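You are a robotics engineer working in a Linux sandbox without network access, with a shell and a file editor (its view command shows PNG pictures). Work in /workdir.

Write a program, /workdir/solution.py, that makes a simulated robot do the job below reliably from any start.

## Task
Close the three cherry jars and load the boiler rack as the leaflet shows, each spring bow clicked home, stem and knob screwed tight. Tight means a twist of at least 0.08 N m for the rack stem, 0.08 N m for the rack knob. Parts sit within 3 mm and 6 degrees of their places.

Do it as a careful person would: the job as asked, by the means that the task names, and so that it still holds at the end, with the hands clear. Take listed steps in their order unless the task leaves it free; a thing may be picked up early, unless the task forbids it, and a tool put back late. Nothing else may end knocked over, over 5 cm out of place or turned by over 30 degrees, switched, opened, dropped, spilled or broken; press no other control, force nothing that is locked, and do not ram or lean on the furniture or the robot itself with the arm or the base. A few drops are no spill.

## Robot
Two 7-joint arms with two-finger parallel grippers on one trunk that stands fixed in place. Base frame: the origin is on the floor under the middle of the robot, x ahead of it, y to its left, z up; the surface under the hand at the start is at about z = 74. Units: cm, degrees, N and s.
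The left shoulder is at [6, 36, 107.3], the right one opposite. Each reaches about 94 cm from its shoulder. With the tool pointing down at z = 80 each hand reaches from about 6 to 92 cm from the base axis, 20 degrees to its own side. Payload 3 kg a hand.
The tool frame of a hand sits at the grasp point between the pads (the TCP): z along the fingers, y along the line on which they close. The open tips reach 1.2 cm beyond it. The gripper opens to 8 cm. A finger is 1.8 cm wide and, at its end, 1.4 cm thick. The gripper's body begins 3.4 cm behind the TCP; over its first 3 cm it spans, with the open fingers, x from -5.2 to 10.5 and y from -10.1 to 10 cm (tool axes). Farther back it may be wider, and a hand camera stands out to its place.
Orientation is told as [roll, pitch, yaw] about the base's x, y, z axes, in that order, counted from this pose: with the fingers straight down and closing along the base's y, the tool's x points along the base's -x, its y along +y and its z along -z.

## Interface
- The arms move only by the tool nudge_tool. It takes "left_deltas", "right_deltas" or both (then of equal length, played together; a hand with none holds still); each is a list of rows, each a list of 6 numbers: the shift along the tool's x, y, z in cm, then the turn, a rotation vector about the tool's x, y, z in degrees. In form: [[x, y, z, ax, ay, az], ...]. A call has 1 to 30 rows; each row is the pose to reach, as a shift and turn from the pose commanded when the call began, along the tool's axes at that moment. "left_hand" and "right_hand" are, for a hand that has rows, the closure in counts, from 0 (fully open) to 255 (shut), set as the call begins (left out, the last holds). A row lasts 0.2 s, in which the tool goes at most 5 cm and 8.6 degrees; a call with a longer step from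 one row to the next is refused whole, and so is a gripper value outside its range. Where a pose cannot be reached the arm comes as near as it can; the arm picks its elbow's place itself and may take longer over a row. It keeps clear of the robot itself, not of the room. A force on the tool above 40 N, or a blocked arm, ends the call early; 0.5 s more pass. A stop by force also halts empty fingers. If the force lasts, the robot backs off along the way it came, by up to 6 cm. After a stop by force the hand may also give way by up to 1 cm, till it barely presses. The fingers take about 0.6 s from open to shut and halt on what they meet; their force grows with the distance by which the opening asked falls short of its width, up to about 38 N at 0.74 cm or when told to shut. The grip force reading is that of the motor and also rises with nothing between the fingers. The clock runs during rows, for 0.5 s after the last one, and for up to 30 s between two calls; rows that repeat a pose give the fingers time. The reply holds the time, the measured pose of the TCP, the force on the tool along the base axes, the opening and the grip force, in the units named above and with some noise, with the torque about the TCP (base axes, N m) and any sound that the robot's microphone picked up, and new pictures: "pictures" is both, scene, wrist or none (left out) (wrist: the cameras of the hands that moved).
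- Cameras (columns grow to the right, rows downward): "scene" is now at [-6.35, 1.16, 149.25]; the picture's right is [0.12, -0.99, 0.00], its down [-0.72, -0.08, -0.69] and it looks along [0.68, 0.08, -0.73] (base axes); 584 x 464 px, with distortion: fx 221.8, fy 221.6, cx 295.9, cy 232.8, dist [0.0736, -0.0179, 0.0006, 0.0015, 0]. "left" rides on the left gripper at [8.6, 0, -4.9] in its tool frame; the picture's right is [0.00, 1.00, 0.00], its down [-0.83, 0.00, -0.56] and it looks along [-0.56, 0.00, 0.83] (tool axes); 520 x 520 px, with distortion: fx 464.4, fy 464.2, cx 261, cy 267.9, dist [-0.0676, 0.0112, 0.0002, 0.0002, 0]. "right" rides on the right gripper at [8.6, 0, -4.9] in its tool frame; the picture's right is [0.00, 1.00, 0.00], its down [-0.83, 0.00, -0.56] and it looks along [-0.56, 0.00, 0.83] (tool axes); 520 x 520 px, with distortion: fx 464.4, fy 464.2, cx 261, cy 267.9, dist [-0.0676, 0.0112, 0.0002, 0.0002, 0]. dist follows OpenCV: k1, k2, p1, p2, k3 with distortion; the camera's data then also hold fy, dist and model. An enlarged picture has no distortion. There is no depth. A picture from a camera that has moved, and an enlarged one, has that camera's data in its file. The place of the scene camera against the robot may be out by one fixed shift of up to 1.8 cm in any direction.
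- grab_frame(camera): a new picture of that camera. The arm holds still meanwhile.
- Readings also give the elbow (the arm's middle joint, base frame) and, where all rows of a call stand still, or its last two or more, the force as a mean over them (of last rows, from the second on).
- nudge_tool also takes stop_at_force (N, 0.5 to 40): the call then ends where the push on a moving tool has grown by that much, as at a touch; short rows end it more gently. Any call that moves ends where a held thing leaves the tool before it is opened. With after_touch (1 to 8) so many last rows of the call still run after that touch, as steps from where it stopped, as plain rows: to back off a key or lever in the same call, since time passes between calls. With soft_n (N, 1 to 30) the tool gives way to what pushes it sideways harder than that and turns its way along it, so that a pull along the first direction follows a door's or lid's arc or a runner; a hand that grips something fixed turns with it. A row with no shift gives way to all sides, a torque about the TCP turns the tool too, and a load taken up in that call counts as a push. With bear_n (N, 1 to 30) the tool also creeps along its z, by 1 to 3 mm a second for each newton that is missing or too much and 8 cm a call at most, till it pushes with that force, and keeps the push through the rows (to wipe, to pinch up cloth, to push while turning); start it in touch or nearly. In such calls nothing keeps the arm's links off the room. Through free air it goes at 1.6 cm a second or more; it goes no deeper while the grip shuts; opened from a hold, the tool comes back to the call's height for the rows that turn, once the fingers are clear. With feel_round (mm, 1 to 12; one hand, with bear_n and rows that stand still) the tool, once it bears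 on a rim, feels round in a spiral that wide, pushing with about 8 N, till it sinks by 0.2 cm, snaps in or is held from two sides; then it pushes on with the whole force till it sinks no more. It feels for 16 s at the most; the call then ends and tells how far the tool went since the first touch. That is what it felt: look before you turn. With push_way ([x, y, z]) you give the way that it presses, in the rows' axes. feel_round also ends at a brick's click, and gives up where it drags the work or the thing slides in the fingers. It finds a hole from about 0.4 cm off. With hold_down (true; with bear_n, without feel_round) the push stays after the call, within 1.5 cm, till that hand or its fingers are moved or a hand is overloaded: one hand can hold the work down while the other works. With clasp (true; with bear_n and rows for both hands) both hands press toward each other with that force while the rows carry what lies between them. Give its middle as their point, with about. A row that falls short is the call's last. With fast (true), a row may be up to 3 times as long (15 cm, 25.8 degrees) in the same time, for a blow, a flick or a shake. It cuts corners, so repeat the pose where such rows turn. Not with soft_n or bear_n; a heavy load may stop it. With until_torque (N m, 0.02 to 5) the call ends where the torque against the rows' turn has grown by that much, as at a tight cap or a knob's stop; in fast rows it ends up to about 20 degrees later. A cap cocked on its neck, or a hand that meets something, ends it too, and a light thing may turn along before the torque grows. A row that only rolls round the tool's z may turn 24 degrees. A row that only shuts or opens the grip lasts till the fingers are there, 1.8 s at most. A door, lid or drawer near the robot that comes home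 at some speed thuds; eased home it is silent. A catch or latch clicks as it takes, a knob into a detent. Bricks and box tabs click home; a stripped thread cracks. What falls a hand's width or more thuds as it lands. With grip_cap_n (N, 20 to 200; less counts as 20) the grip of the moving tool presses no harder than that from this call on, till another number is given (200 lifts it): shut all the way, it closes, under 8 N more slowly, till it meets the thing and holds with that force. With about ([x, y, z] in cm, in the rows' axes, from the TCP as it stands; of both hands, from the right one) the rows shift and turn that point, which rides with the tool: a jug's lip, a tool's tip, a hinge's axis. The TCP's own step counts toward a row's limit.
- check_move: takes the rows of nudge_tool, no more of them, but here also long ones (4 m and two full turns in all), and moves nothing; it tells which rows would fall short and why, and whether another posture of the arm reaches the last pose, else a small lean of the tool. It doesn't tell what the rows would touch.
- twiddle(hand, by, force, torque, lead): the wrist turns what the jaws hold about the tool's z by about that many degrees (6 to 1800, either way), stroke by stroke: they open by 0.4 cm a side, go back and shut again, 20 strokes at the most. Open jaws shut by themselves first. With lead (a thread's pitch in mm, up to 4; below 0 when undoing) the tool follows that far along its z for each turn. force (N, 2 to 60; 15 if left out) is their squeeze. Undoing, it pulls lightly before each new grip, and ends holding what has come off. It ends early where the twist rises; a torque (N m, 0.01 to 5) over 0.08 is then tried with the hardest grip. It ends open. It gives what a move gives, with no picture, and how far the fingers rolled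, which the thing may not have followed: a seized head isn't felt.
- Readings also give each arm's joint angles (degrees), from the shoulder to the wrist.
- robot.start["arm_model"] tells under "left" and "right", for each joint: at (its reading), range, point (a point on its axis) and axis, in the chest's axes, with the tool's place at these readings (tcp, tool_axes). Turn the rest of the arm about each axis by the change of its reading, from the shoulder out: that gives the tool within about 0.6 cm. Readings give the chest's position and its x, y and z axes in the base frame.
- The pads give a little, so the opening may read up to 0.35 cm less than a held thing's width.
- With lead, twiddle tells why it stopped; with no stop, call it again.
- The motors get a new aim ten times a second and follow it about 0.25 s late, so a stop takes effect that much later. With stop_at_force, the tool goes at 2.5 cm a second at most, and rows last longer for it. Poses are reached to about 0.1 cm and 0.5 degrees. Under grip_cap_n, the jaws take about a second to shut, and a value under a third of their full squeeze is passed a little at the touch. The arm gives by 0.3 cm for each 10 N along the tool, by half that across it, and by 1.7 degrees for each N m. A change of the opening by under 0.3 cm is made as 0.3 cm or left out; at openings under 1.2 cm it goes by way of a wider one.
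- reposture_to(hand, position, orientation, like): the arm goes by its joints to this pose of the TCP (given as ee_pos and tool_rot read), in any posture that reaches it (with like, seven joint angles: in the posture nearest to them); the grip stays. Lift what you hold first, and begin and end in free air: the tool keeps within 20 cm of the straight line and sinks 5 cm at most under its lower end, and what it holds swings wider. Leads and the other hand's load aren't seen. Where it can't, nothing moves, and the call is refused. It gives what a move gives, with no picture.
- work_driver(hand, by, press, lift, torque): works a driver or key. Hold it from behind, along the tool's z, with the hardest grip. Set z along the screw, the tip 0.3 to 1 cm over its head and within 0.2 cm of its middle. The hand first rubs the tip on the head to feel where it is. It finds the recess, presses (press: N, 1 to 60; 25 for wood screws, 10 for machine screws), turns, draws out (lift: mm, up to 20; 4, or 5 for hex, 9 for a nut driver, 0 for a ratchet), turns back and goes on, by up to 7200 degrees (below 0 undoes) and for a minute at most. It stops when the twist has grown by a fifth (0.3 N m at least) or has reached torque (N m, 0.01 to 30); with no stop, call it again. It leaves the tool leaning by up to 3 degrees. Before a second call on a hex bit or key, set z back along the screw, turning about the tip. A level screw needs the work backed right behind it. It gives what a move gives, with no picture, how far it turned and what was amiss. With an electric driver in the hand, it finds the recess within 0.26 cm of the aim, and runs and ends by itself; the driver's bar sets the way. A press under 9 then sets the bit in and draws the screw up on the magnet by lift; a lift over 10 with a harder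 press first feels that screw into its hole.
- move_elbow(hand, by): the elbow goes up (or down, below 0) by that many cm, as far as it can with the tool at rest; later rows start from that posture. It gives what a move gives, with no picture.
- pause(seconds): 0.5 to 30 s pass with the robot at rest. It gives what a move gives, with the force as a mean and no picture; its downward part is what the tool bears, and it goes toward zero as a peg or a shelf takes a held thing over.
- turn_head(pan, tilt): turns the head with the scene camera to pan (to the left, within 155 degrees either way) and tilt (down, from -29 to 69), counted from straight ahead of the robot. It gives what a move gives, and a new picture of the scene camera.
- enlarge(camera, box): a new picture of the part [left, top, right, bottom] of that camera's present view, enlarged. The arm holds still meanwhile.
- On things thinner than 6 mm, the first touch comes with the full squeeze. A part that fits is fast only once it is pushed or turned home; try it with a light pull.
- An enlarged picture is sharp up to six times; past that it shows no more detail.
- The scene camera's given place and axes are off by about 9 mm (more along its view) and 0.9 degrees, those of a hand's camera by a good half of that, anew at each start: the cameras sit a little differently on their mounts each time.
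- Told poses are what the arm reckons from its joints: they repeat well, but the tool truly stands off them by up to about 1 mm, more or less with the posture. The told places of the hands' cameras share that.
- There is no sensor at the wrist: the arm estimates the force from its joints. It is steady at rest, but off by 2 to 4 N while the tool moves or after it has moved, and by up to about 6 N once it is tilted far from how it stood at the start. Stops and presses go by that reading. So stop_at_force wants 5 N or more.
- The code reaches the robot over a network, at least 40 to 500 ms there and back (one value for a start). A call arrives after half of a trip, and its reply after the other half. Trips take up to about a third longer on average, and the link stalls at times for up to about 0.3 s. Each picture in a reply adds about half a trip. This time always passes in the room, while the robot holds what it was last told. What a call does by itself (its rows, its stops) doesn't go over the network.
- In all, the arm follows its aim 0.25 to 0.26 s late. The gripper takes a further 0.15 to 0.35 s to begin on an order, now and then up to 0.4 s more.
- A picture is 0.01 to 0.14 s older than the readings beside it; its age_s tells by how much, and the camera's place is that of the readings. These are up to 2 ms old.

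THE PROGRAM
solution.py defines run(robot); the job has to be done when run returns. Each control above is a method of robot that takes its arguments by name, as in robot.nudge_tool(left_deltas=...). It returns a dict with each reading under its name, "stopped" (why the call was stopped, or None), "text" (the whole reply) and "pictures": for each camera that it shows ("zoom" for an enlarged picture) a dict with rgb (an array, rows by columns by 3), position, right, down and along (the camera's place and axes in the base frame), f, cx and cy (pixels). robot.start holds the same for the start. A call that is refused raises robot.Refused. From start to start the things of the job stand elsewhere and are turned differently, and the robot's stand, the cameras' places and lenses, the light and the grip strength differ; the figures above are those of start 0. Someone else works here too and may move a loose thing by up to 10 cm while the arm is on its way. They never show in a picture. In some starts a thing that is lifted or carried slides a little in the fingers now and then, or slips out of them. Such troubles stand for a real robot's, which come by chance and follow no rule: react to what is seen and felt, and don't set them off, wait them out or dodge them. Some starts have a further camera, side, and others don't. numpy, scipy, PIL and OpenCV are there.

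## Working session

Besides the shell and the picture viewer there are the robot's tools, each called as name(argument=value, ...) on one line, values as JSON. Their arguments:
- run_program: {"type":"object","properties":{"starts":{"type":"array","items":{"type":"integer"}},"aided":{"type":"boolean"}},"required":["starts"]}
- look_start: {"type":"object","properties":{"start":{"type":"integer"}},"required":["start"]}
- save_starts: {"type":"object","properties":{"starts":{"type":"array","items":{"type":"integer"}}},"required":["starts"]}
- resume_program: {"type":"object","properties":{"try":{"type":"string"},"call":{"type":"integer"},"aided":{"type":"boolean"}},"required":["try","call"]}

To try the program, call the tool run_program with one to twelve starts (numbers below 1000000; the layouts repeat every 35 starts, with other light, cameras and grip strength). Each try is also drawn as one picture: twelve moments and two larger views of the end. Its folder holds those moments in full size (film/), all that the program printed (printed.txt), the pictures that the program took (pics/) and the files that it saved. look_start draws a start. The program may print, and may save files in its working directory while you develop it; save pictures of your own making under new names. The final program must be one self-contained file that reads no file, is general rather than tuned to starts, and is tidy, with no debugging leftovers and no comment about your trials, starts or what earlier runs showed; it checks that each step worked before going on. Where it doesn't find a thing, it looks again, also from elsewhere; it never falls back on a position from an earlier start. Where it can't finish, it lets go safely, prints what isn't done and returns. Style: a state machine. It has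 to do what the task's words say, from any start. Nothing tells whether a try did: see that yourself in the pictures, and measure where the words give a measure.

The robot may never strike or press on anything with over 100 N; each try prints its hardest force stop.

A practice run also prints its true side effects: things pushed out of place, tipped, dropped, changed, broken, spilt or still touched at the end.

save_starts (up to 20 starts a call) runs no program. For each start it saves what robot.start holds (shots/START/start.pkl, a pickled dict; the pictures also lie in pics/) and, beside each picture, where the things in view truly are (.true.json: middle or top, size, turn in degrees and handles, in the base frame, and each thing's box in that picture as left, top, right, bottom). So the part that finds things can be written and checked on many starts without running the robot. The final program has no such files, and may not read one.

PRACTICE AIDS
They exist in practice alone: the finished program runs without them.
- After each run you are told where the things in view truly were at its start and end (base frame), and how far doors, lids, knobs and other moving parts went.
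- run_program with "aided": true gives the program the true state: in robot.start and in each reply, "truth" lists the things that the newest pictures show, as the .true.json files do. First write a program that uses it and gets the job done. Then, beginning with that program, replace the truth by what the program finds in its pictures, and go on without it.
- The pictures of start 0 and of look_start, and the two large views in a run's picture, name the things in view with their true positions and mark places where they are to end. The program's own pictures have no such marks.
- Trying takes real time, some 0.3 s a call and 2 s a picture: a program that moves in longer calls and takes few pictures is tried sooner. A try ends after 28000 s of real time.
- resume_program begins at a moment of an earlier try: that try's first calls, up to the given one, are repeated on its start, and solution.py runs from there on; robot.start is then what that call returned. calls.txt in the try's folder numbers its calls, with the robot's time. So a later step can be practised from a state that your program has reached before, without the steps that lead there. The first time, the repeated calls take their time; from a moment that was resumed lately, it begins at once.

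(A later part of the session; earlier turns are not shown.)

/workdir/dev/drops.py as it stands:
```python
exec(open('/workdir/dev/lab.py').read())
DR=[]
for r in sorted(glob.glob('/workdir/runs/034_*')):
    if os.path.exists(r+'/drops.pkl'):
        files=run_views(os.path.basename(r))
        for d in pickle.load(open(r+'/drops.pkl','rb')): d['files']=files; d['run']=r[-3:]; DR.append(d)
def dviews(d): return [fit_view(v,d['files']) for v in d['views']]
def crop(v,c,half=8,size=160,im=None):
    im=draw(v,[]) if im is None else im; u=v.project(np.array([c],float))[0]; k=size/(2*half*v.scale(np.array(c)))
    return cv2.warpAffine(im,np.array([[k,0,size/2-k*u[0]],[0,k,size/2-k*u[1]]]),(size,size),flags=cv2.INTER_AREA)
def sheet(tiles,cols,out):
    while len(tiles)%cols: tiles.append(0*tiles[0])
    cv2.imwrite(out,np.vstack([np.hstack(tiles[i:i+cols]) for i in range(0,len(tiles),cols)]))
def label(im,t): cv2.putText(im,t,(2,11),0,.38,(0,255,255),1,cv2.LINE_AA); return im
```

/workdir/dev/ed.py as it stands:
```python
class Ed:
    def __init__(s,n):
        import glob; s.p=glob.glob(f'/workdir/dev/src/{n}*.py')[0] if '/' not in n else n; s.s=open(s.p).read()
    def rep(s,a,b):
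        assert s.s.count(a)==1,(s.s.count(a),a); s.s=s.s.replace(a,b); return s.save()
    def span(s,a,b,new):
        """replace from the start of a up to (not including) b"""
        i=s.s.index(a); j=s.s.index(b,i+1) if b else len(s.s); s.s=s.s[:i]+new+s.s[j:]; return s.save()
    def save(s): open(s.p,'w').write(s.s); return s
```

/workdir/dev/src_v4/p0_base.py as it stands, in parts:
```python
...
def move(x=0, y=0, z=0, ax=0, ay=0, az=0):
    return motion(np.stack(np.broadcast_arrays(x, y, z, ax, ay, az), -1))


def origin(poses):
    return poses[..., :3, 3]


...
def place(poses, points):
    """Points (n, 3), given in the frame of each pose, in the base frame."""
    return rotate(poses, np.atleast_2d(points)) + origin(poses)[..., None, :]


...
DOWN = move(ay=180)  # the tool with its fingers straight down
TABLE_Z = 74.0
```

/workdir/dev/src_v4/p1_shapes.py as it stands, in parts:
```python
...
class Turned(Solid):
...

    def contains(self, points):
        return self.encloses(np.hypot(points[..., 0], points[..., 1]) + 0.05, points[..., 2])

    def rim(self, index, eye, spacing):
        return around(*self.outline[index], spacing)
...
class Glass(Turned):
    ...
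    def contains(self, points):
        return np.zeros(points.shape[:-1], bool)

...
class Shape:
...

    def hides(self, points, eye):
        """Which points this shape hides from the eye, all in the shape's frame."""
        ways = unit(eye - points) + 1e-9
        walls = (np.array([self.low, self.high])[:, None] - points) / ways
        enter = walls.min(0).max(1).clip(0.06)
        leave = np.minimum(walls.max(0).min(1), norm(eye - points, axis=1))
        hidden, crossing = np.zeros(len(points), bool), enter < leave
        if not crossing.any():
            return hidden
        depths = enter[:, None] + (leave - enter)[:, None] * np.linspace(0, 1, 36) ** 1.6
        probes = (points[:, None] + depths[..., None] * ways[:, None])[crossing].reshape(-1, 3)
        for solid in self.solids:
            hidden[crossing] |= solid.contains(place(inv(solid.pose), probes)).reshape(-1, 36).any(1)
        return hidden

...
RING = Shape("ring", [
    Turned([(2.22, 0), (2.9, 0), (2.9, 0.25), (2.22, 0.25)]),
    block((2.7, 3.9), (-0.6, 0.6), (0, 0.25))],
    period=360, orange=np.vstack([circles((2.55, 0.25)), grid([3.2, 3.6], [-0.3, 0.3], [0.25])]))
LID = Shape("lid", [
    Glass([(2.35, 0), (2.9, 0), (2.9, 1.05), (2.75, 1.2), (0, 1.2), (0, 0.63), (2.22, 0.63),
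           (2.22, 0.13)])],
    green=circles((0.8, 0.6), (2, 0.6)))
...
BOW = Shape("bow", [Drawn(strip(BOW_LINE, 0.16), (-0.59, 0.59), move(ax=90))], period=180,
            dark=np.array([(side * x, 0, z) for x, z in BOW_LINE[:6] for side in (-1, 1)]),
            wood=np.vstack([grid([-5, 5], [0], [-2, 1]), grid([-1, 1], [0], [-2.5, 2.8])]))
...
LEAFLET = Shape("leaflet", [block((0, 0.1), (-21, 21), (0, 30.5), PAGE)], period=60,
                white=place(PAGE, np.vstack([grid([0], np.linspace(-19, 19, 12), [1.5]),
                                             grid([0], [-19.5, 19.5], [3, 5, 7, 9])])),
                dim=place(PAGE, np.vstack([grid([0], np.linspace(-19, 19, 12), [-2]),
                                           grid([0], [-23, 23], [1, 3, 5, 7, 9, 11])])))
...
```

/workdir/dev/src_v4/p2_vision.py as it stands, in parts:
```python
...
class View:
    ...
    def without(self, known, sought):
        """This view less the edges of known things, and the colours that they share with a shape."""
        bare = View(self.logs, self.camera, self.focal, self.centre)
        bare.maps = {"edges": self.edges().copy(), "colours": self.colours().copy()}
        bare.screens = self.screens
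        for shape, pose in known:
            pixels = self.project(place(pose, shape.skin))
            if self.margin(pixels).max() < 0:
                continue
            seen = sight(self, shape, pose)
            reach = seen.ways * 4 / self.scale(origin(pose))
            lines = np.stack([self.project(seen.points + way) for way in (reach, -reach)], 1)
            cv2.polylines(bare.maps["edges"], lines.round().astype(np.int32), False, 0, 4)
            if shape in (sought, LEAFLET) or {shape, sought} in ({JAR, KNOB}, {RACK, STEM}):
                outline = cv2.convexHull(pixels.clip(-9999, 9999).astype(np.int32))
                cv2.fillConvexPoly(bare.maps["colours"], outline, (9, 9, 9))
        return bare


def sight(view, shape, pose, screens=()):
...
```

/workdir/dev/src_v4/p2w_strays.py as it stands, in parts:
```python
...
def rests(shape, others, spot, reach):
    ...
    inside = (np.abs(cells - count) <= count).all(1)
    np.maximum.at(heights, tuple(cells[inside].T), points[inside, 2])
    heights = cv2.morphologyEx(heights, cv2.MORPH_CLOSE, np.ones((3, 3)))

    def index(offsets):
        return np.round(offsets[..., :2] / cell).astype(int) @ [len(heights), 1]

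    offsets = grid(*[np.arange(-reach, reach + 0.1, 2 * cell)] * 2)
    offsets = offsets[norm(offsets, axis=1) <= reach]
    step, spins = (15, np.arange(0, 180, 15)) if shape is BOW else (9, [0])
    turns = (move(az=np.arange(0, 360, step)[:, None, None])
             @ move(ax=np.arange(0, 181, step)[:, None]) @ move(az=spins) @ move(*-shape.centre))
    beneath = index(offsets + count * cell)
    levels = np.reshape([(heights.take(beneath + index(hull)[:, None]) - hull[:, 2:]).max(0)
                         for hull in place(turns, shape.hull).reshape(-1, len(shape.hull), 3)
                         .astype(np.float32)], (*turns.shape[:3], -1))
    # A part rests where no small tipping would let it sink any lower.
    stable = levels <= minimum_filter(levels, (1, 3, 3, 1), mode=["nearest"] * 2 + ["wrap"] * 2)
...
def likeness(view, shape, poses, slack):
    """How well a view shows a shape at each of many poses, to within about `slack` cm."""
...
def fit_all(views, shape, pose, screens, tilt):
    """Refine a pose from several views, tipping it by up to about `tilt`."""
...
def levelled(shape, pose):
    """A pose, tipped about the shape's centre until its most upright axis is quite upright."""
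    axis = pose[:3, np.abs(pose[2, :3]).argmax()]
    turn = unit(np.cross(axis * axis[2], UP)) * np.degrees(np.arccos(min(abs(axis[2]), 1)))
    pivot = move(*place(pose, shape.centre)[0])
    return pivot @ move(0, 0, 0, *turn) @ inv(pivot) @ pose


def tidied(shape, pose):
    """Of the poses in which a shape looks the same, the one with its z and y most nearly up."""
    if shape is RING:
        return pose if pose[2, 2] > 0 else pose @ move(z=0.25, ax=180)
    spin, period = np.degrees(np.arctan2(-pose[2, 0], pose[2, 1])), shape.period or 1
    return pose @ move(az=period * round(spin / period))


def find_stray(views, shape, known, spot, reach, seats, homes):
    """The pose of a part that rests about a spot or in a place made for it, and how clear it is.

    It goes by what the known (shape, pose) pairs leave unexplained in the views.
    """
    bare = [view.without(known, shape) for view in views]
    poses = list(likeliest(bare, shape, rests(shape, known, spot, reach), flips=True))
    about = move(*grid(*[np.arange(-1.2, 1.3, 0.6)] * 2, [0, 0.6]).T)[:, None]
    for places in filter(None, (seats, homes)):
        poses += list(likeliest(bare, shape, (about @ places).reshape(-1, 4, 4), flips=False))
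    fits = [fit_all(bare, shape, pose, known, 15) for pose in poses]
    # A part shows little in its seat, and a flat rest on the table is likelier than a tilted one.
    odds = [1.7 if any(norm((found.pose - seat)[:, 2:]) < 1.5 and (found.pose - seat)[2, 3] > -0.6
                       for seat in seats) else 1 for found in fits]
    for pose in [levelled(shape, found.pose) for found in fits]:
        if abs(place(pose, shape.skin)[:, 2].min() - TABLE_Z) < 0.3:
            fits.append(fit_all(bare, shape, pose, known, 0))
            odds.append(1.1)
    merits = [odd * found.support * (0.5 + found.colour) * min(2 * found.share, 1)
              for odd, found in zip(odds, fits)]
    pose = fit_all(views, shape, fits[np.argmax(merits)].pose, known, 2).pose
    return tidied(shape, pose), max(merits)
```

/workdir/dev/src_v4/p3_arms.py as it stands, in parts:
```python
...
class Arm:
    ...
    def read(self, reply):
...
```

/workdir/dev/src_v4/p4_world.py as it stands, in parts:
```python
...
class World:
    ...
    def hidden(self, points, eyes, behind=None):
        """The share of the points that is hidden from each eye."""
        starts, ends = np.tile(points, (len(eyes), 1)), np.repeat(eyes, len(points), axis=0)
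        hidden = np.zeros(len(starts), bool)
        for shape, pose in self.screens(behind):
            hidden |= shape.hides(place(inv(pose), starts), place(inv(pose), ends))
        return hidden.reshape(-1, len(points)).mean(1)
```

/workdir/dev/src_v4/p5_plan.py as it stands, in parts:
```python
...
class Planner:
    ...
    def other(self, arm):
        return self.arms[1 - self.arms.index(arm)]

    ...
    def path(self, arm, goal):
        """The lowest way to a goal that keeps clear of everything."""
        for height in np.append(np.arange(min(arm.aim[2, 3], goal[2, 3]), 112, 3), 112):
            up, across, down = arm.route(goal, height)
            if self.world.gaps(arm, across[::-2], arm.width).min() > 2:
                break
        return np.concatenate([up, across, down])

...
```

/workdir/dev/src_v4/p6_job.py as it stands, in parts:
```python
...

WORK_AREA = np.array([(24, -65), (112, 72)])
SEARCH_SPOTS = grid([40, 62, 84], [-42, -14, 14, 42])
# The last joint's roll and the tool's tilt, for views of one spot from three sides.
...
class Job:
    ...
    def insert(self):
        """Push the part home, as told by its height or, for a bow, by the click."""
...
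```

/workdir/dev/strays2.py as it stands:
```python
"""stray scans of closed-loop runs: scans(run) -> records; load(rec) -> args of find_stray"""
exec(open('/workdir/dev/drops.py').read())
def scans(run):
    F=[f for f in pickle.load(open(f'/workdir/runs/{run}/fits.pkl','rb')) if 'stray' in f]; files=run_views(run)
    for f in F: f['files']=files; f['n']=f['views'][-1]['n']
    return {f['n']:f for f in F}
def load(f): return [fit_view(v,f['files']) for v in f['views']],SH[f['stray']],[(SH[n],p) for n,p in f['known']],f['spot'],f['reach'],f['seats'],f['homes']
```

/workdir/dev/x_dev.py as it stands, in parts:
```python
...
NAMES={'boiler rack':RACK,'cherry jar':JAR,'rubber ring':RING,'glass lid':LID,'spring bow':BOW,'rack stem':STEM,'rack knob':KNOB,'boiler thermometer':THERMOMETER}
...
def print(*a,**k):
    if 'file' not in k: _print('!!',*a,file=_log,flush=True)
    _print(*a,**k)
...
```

```bash
cd /workdir; cat > /tmp/e5.py <<'EOF'
import sys; sys.path.insert(0,'/workdir/dev')
from ed import Ed
Ed('p0').rep("TABLE_Z = 74.0\n","TABLE_Z = 74.0\nWORK_AREA = np.array([(24, -65), (112, 72)])  # its low and high corners on the table\n")
Ed('p6').rep("WORK_AREA = np.array([(24, -65), (112, 72)])\n","")
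Ed('p1').rep('''    def hides(self, points, eye):''','''    def contains(self, points):
        return np.any([solid.contains(place(inv(solid.pose), points)) for solid in self.solids], axis=0)

    def hides(self, points, eye):''').rep('''        for solid in self.solids:
            hidden[crossing] |= solid.contains(place(inv(solid.pose), probes)).reshape(-1, 36).any(1)
''','''        hidden[crossing] = self.contains(probes).reshape(-1, 36).any(1)
''')
Ed('p2_').rep('''                cv2.fillConvexPoly(bare.maps["colours"], outline, (9, 9, 9))
''','''                cv2.fillConvexPoly(bare.maps["colours"], outline, (9, 9, 9))
            if shape is LEAFLET:
                cv2.fillConvexPoly(bare.maps["edges"], outline, 0)
''')
Ed('p2w').rep('''    offsets = offsets[norm(offsets, axis=1) <= reach]
''','''    offsets = offsets[(norm(offsets, axis=1) <= reach) & (spot[0] + offsets[:, 0] > WORK_AREA[0, 0])]
''').span('''    fits = [fit_all(bare''','''    pose = fit_all(views''','''    # The odds favour a flat rest on the table, and a seat, where a part shows little: a lid hardly.
    trials = [(1.7 if any(norm((pose - seat)[:, 2:]) < 1.5 and (pose - seat)[2, 3] > -0.6
                          for seat in seats) else 1, fit_all(bare, shape, pose, known, 15))
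              for pose in poses]
    trials += [(1.1, fit_all(bare, shape, pose, known, 0))
               for pose in [levelled(shape, found.pose) for _, found in trials]
               if abs(place(pose, shape.skin)[:, 2].min() - TABLE_Z) < 0.3]
    trials += [(2.8, fit_all(bare, shape, seat, known, 0)) for seat in seats if shape is LID]

    def merit(odds, found):
        points = place(found.pose, shape.skin)
        buried = max(other.contains(place(inv(at), points)).mean() for other, at in known) > 0.25
        return 0 if buried else odds * found.support * (0.5 + found.colour) * min(2 * found.share, 1)

    odds, found = max(trials, key=lambda trial: merit(*trial))
''').rep('''    pose = fit_all(views, shape, fits[np.argmax(merits)].pose, known, 2).pose
    return tidied(shape, pose), max(merits)''','''    return tidied(shape, fit_all(views, shape, found.pose, known, 2).pose), merit(odds, found)''')
EOF
python3 /tmp/e5.py; cat > /tmp/t2.py <<'EOF'
exec(open('/workdir/dev/strays2.py').read())
def centre(shape,pose): return place(pose,{RING:[.5,0,.1],BOW:[0,0,-.93]}.get(shape,(shape.low+shape.high)*[0,0,.5]))[0]
for a in sys.argv[1:]:
    run,ns=a.split(':'); S=scans('035_start'+run); out=[]
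    for n in map(int,ns.split(',')):
        f=S[n]; p,m=find_stray(*load(f)); sh=SH[f['stray']]; c=centre(sh,p)
        T=[t for t in f['truth'] if NAMES.get(t['name']) is sh]; t=min(T,key=lambda t:norm(c-t['centre'])) if T else dict(centre=0,tilt=0)
        out.append(f"{n} m{f['merit']:.2f}>{m:.2f} e{norm(c-t['centre']):.1f} t{np.degrees(np.arccos(p[2,2].clip(-1,1))):.0f}/{t['tilt']}"+(str(c.round()) if m>.15 and norm(c-t['centre'])>1 else ''))
    print(run,'; '.join(out).replace('0.','.'),flush=True)
EOF
cp /tmp/t2.py dev/rescan.py; export OMP_NUM_THREADS=1; (python3 dev/rescan.py 140:303,310,326,333,343,351,368,430,448,463,496,503 > /tmp/o1 2>&1 & python3 dev/rescan.py 146:1084,244 149:246,253,265,272,295,319,377,469,479 > /tmp/o2 2>&1; wait); cat /tmp/o1 /tmp/o2 | tail
```

```text
140 303 m.11>.12 e12.7 t82/0; 310 m.25>.13 e32.4 t67/116; 326 m.18>.17 e.2 t116/116; 333 m.23>.23 e.2 t116/116; 343 m.11>.09 e7.3 t0/116; 351 m.16>.10 e8.3 t27/0; 368 m.25>.11 e27.8 t118/116; 430 m.18>.14 e5.3 t138/116; 448 m.18>.00 e8.5 t166/0; 463 m.17>.17 e45.6 t136/0[101. -35.  81.]; 496 m.18>.23 e.1 t0/0; 503 m.18>.24 e.1 t0/0
146 1084 m.27>.27 e16.8 t89/0[25. 12. 76.]; 244 m.35>.35 e.2 t177/0
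149 246 m.18>.18 e.9 t18/0; 253 m.21>.25 e.1 t0/0; 265 m.19>.25 e.1 t0/0; 272 m.17>.21 e.0 t0/0; 295 m.18>.10 e11.6 t51/0; 319 m.24>.18 e48.8 t154/0[10.  27.  85.]; 377 m.17>.00 e8.6 t165/0; 469 m.36>.36 e.5 t148/23; 479 m.52>.52 e.2 t23/23
```

```bash
cd /workdir; cat > /tmp/e6.py <<'EOF'
import sys; sys.path.insert(0,'/workdir/dev')
from ed import Ed
Ed('p0').rep("WORK_AREA = np.array([(24, -65), (112, 72)])  # its low and high corners on the table\n","")
Ed('p6').rep("SEARCH_SPOTS =","WORK_AREA = np.array([(24, -65), (112, 72)])\nSEARCH_SPOTS =")
Ed('p2w').rep('''    offsets = offsets[(norm(offsets, axis=1) <= reach) & (spot[0] + offsets[:, 0] > WORK_AREA[0, 0])]
''','''    ahead = spot[0] + offsets[:, 0]
    offsets = offsets[(norm(offsets, axis=1) <= reach) & (ahead > NEAR_EDGE) & (ahead < FAR_EDGE)]
''').rep('''def rests(''','''NEAR_EDGE, FAR_EDGE = 28, 94  # the x between which a part is on the table and within reach


def rests(''')
EOF
python3 /tmp/e6.py; export OMP_NUM_THREADS=1; (python3 dev/rescan.py 140:463 149:319 > /tmp/o1 2>&1 & python3 dev/rescan.py 146:1084 > /tmp/o2 2>&1; wait); cat /tmp/o1 /tmp/o2 | tail; cat > /tmp/t3.py <<'EOF'
exec(open('/workdir/dev/strays2.py').read())
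f=scans('035_start146')[1084]; V,sh,known,spot,reach,seats,homes=load(f); bare=[v.without(known,sh) for v in V]
R=rests(sh,known,spot,reach); print(len(R),(R[:,2,2]>.99).sum(), np.unique(R[:,2,2].round(2))[-5:])
g=fit_all(bare,sh,move(36.1,.1,74),known,0); print(g[1:],origin(g.pose))
print([likeness(v,sh,g.pose[None],.4) for v in bare])
EOF
python3 /tmp/t3.py
```

```text
140 463 m.17>.17 e3.4 t65/0[ 83. -44.  84.]
149 319 m.24>.13 e35.6 t154/0
146 1084 m.27>.24 e15.9 t90/0[28. 12. 75.]
67795 839 [0.81 0.89 0.95 0.99 1.  ]
(np.float64(0.7973583864280911), np.float64(0.49279237786928815), np.float64(1.0)) [36.09  0.12 74.03]
[array([0.52]), array([0.79]), array([0.49])]
```

```bash
cd /workdir; wc -l dev/src/*; ls dev; ls runs | tail -20
```

```text
    93 dev/src/p0_base.py
   263 dev/src/p1_shapes.py
   360 dev/src/p2_vision.py
   131 dev/src/p2w_strays.py
   194 dev/src/p3_arms.py
   222 dev/src/p4_world.py
   331 dev/src/p5_plan.py
   484 dev/src/p6_job.py
  2078 total
ba.py
build.py
cal0.py
cal1.py
drops.py
ed.py
explore_base.py
found.pkl
geo0.py
geo1.py
lab.py
lg.sh
lib0.py
m0.py
mont.py
plansim.py
prof.py
replay.py
rescan.py
scene_errors.pkl
shots35a.pkl
src
src_v1
src_v2
src_v3
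src_v4
strayplan.py
strays2.py
straytest.py
survey0.pkl
survey12.pkl
survey15.pkl
survey18.pkl
survey4.pkl
survey9.pkl
surveyb0.pkl
surveyb18.pkl
surveyb9.pkl
survtest.py
w.py
worlds20.pkl
x_dev.py
x_drop.py
x_drop2.py
x_measure.py
x_nominal.py
x_q.py
x_survey.py
x_tiles.py
033_start75
033_start77
033_start80
033_start81
033_start82
033_start86
033_start89
034_start106
034_start107
034_start112
034_start115
034_start117
034_start121
034_start123
035_start140
035_start143
035_start146
035_start149
035_start152
035_start155
```

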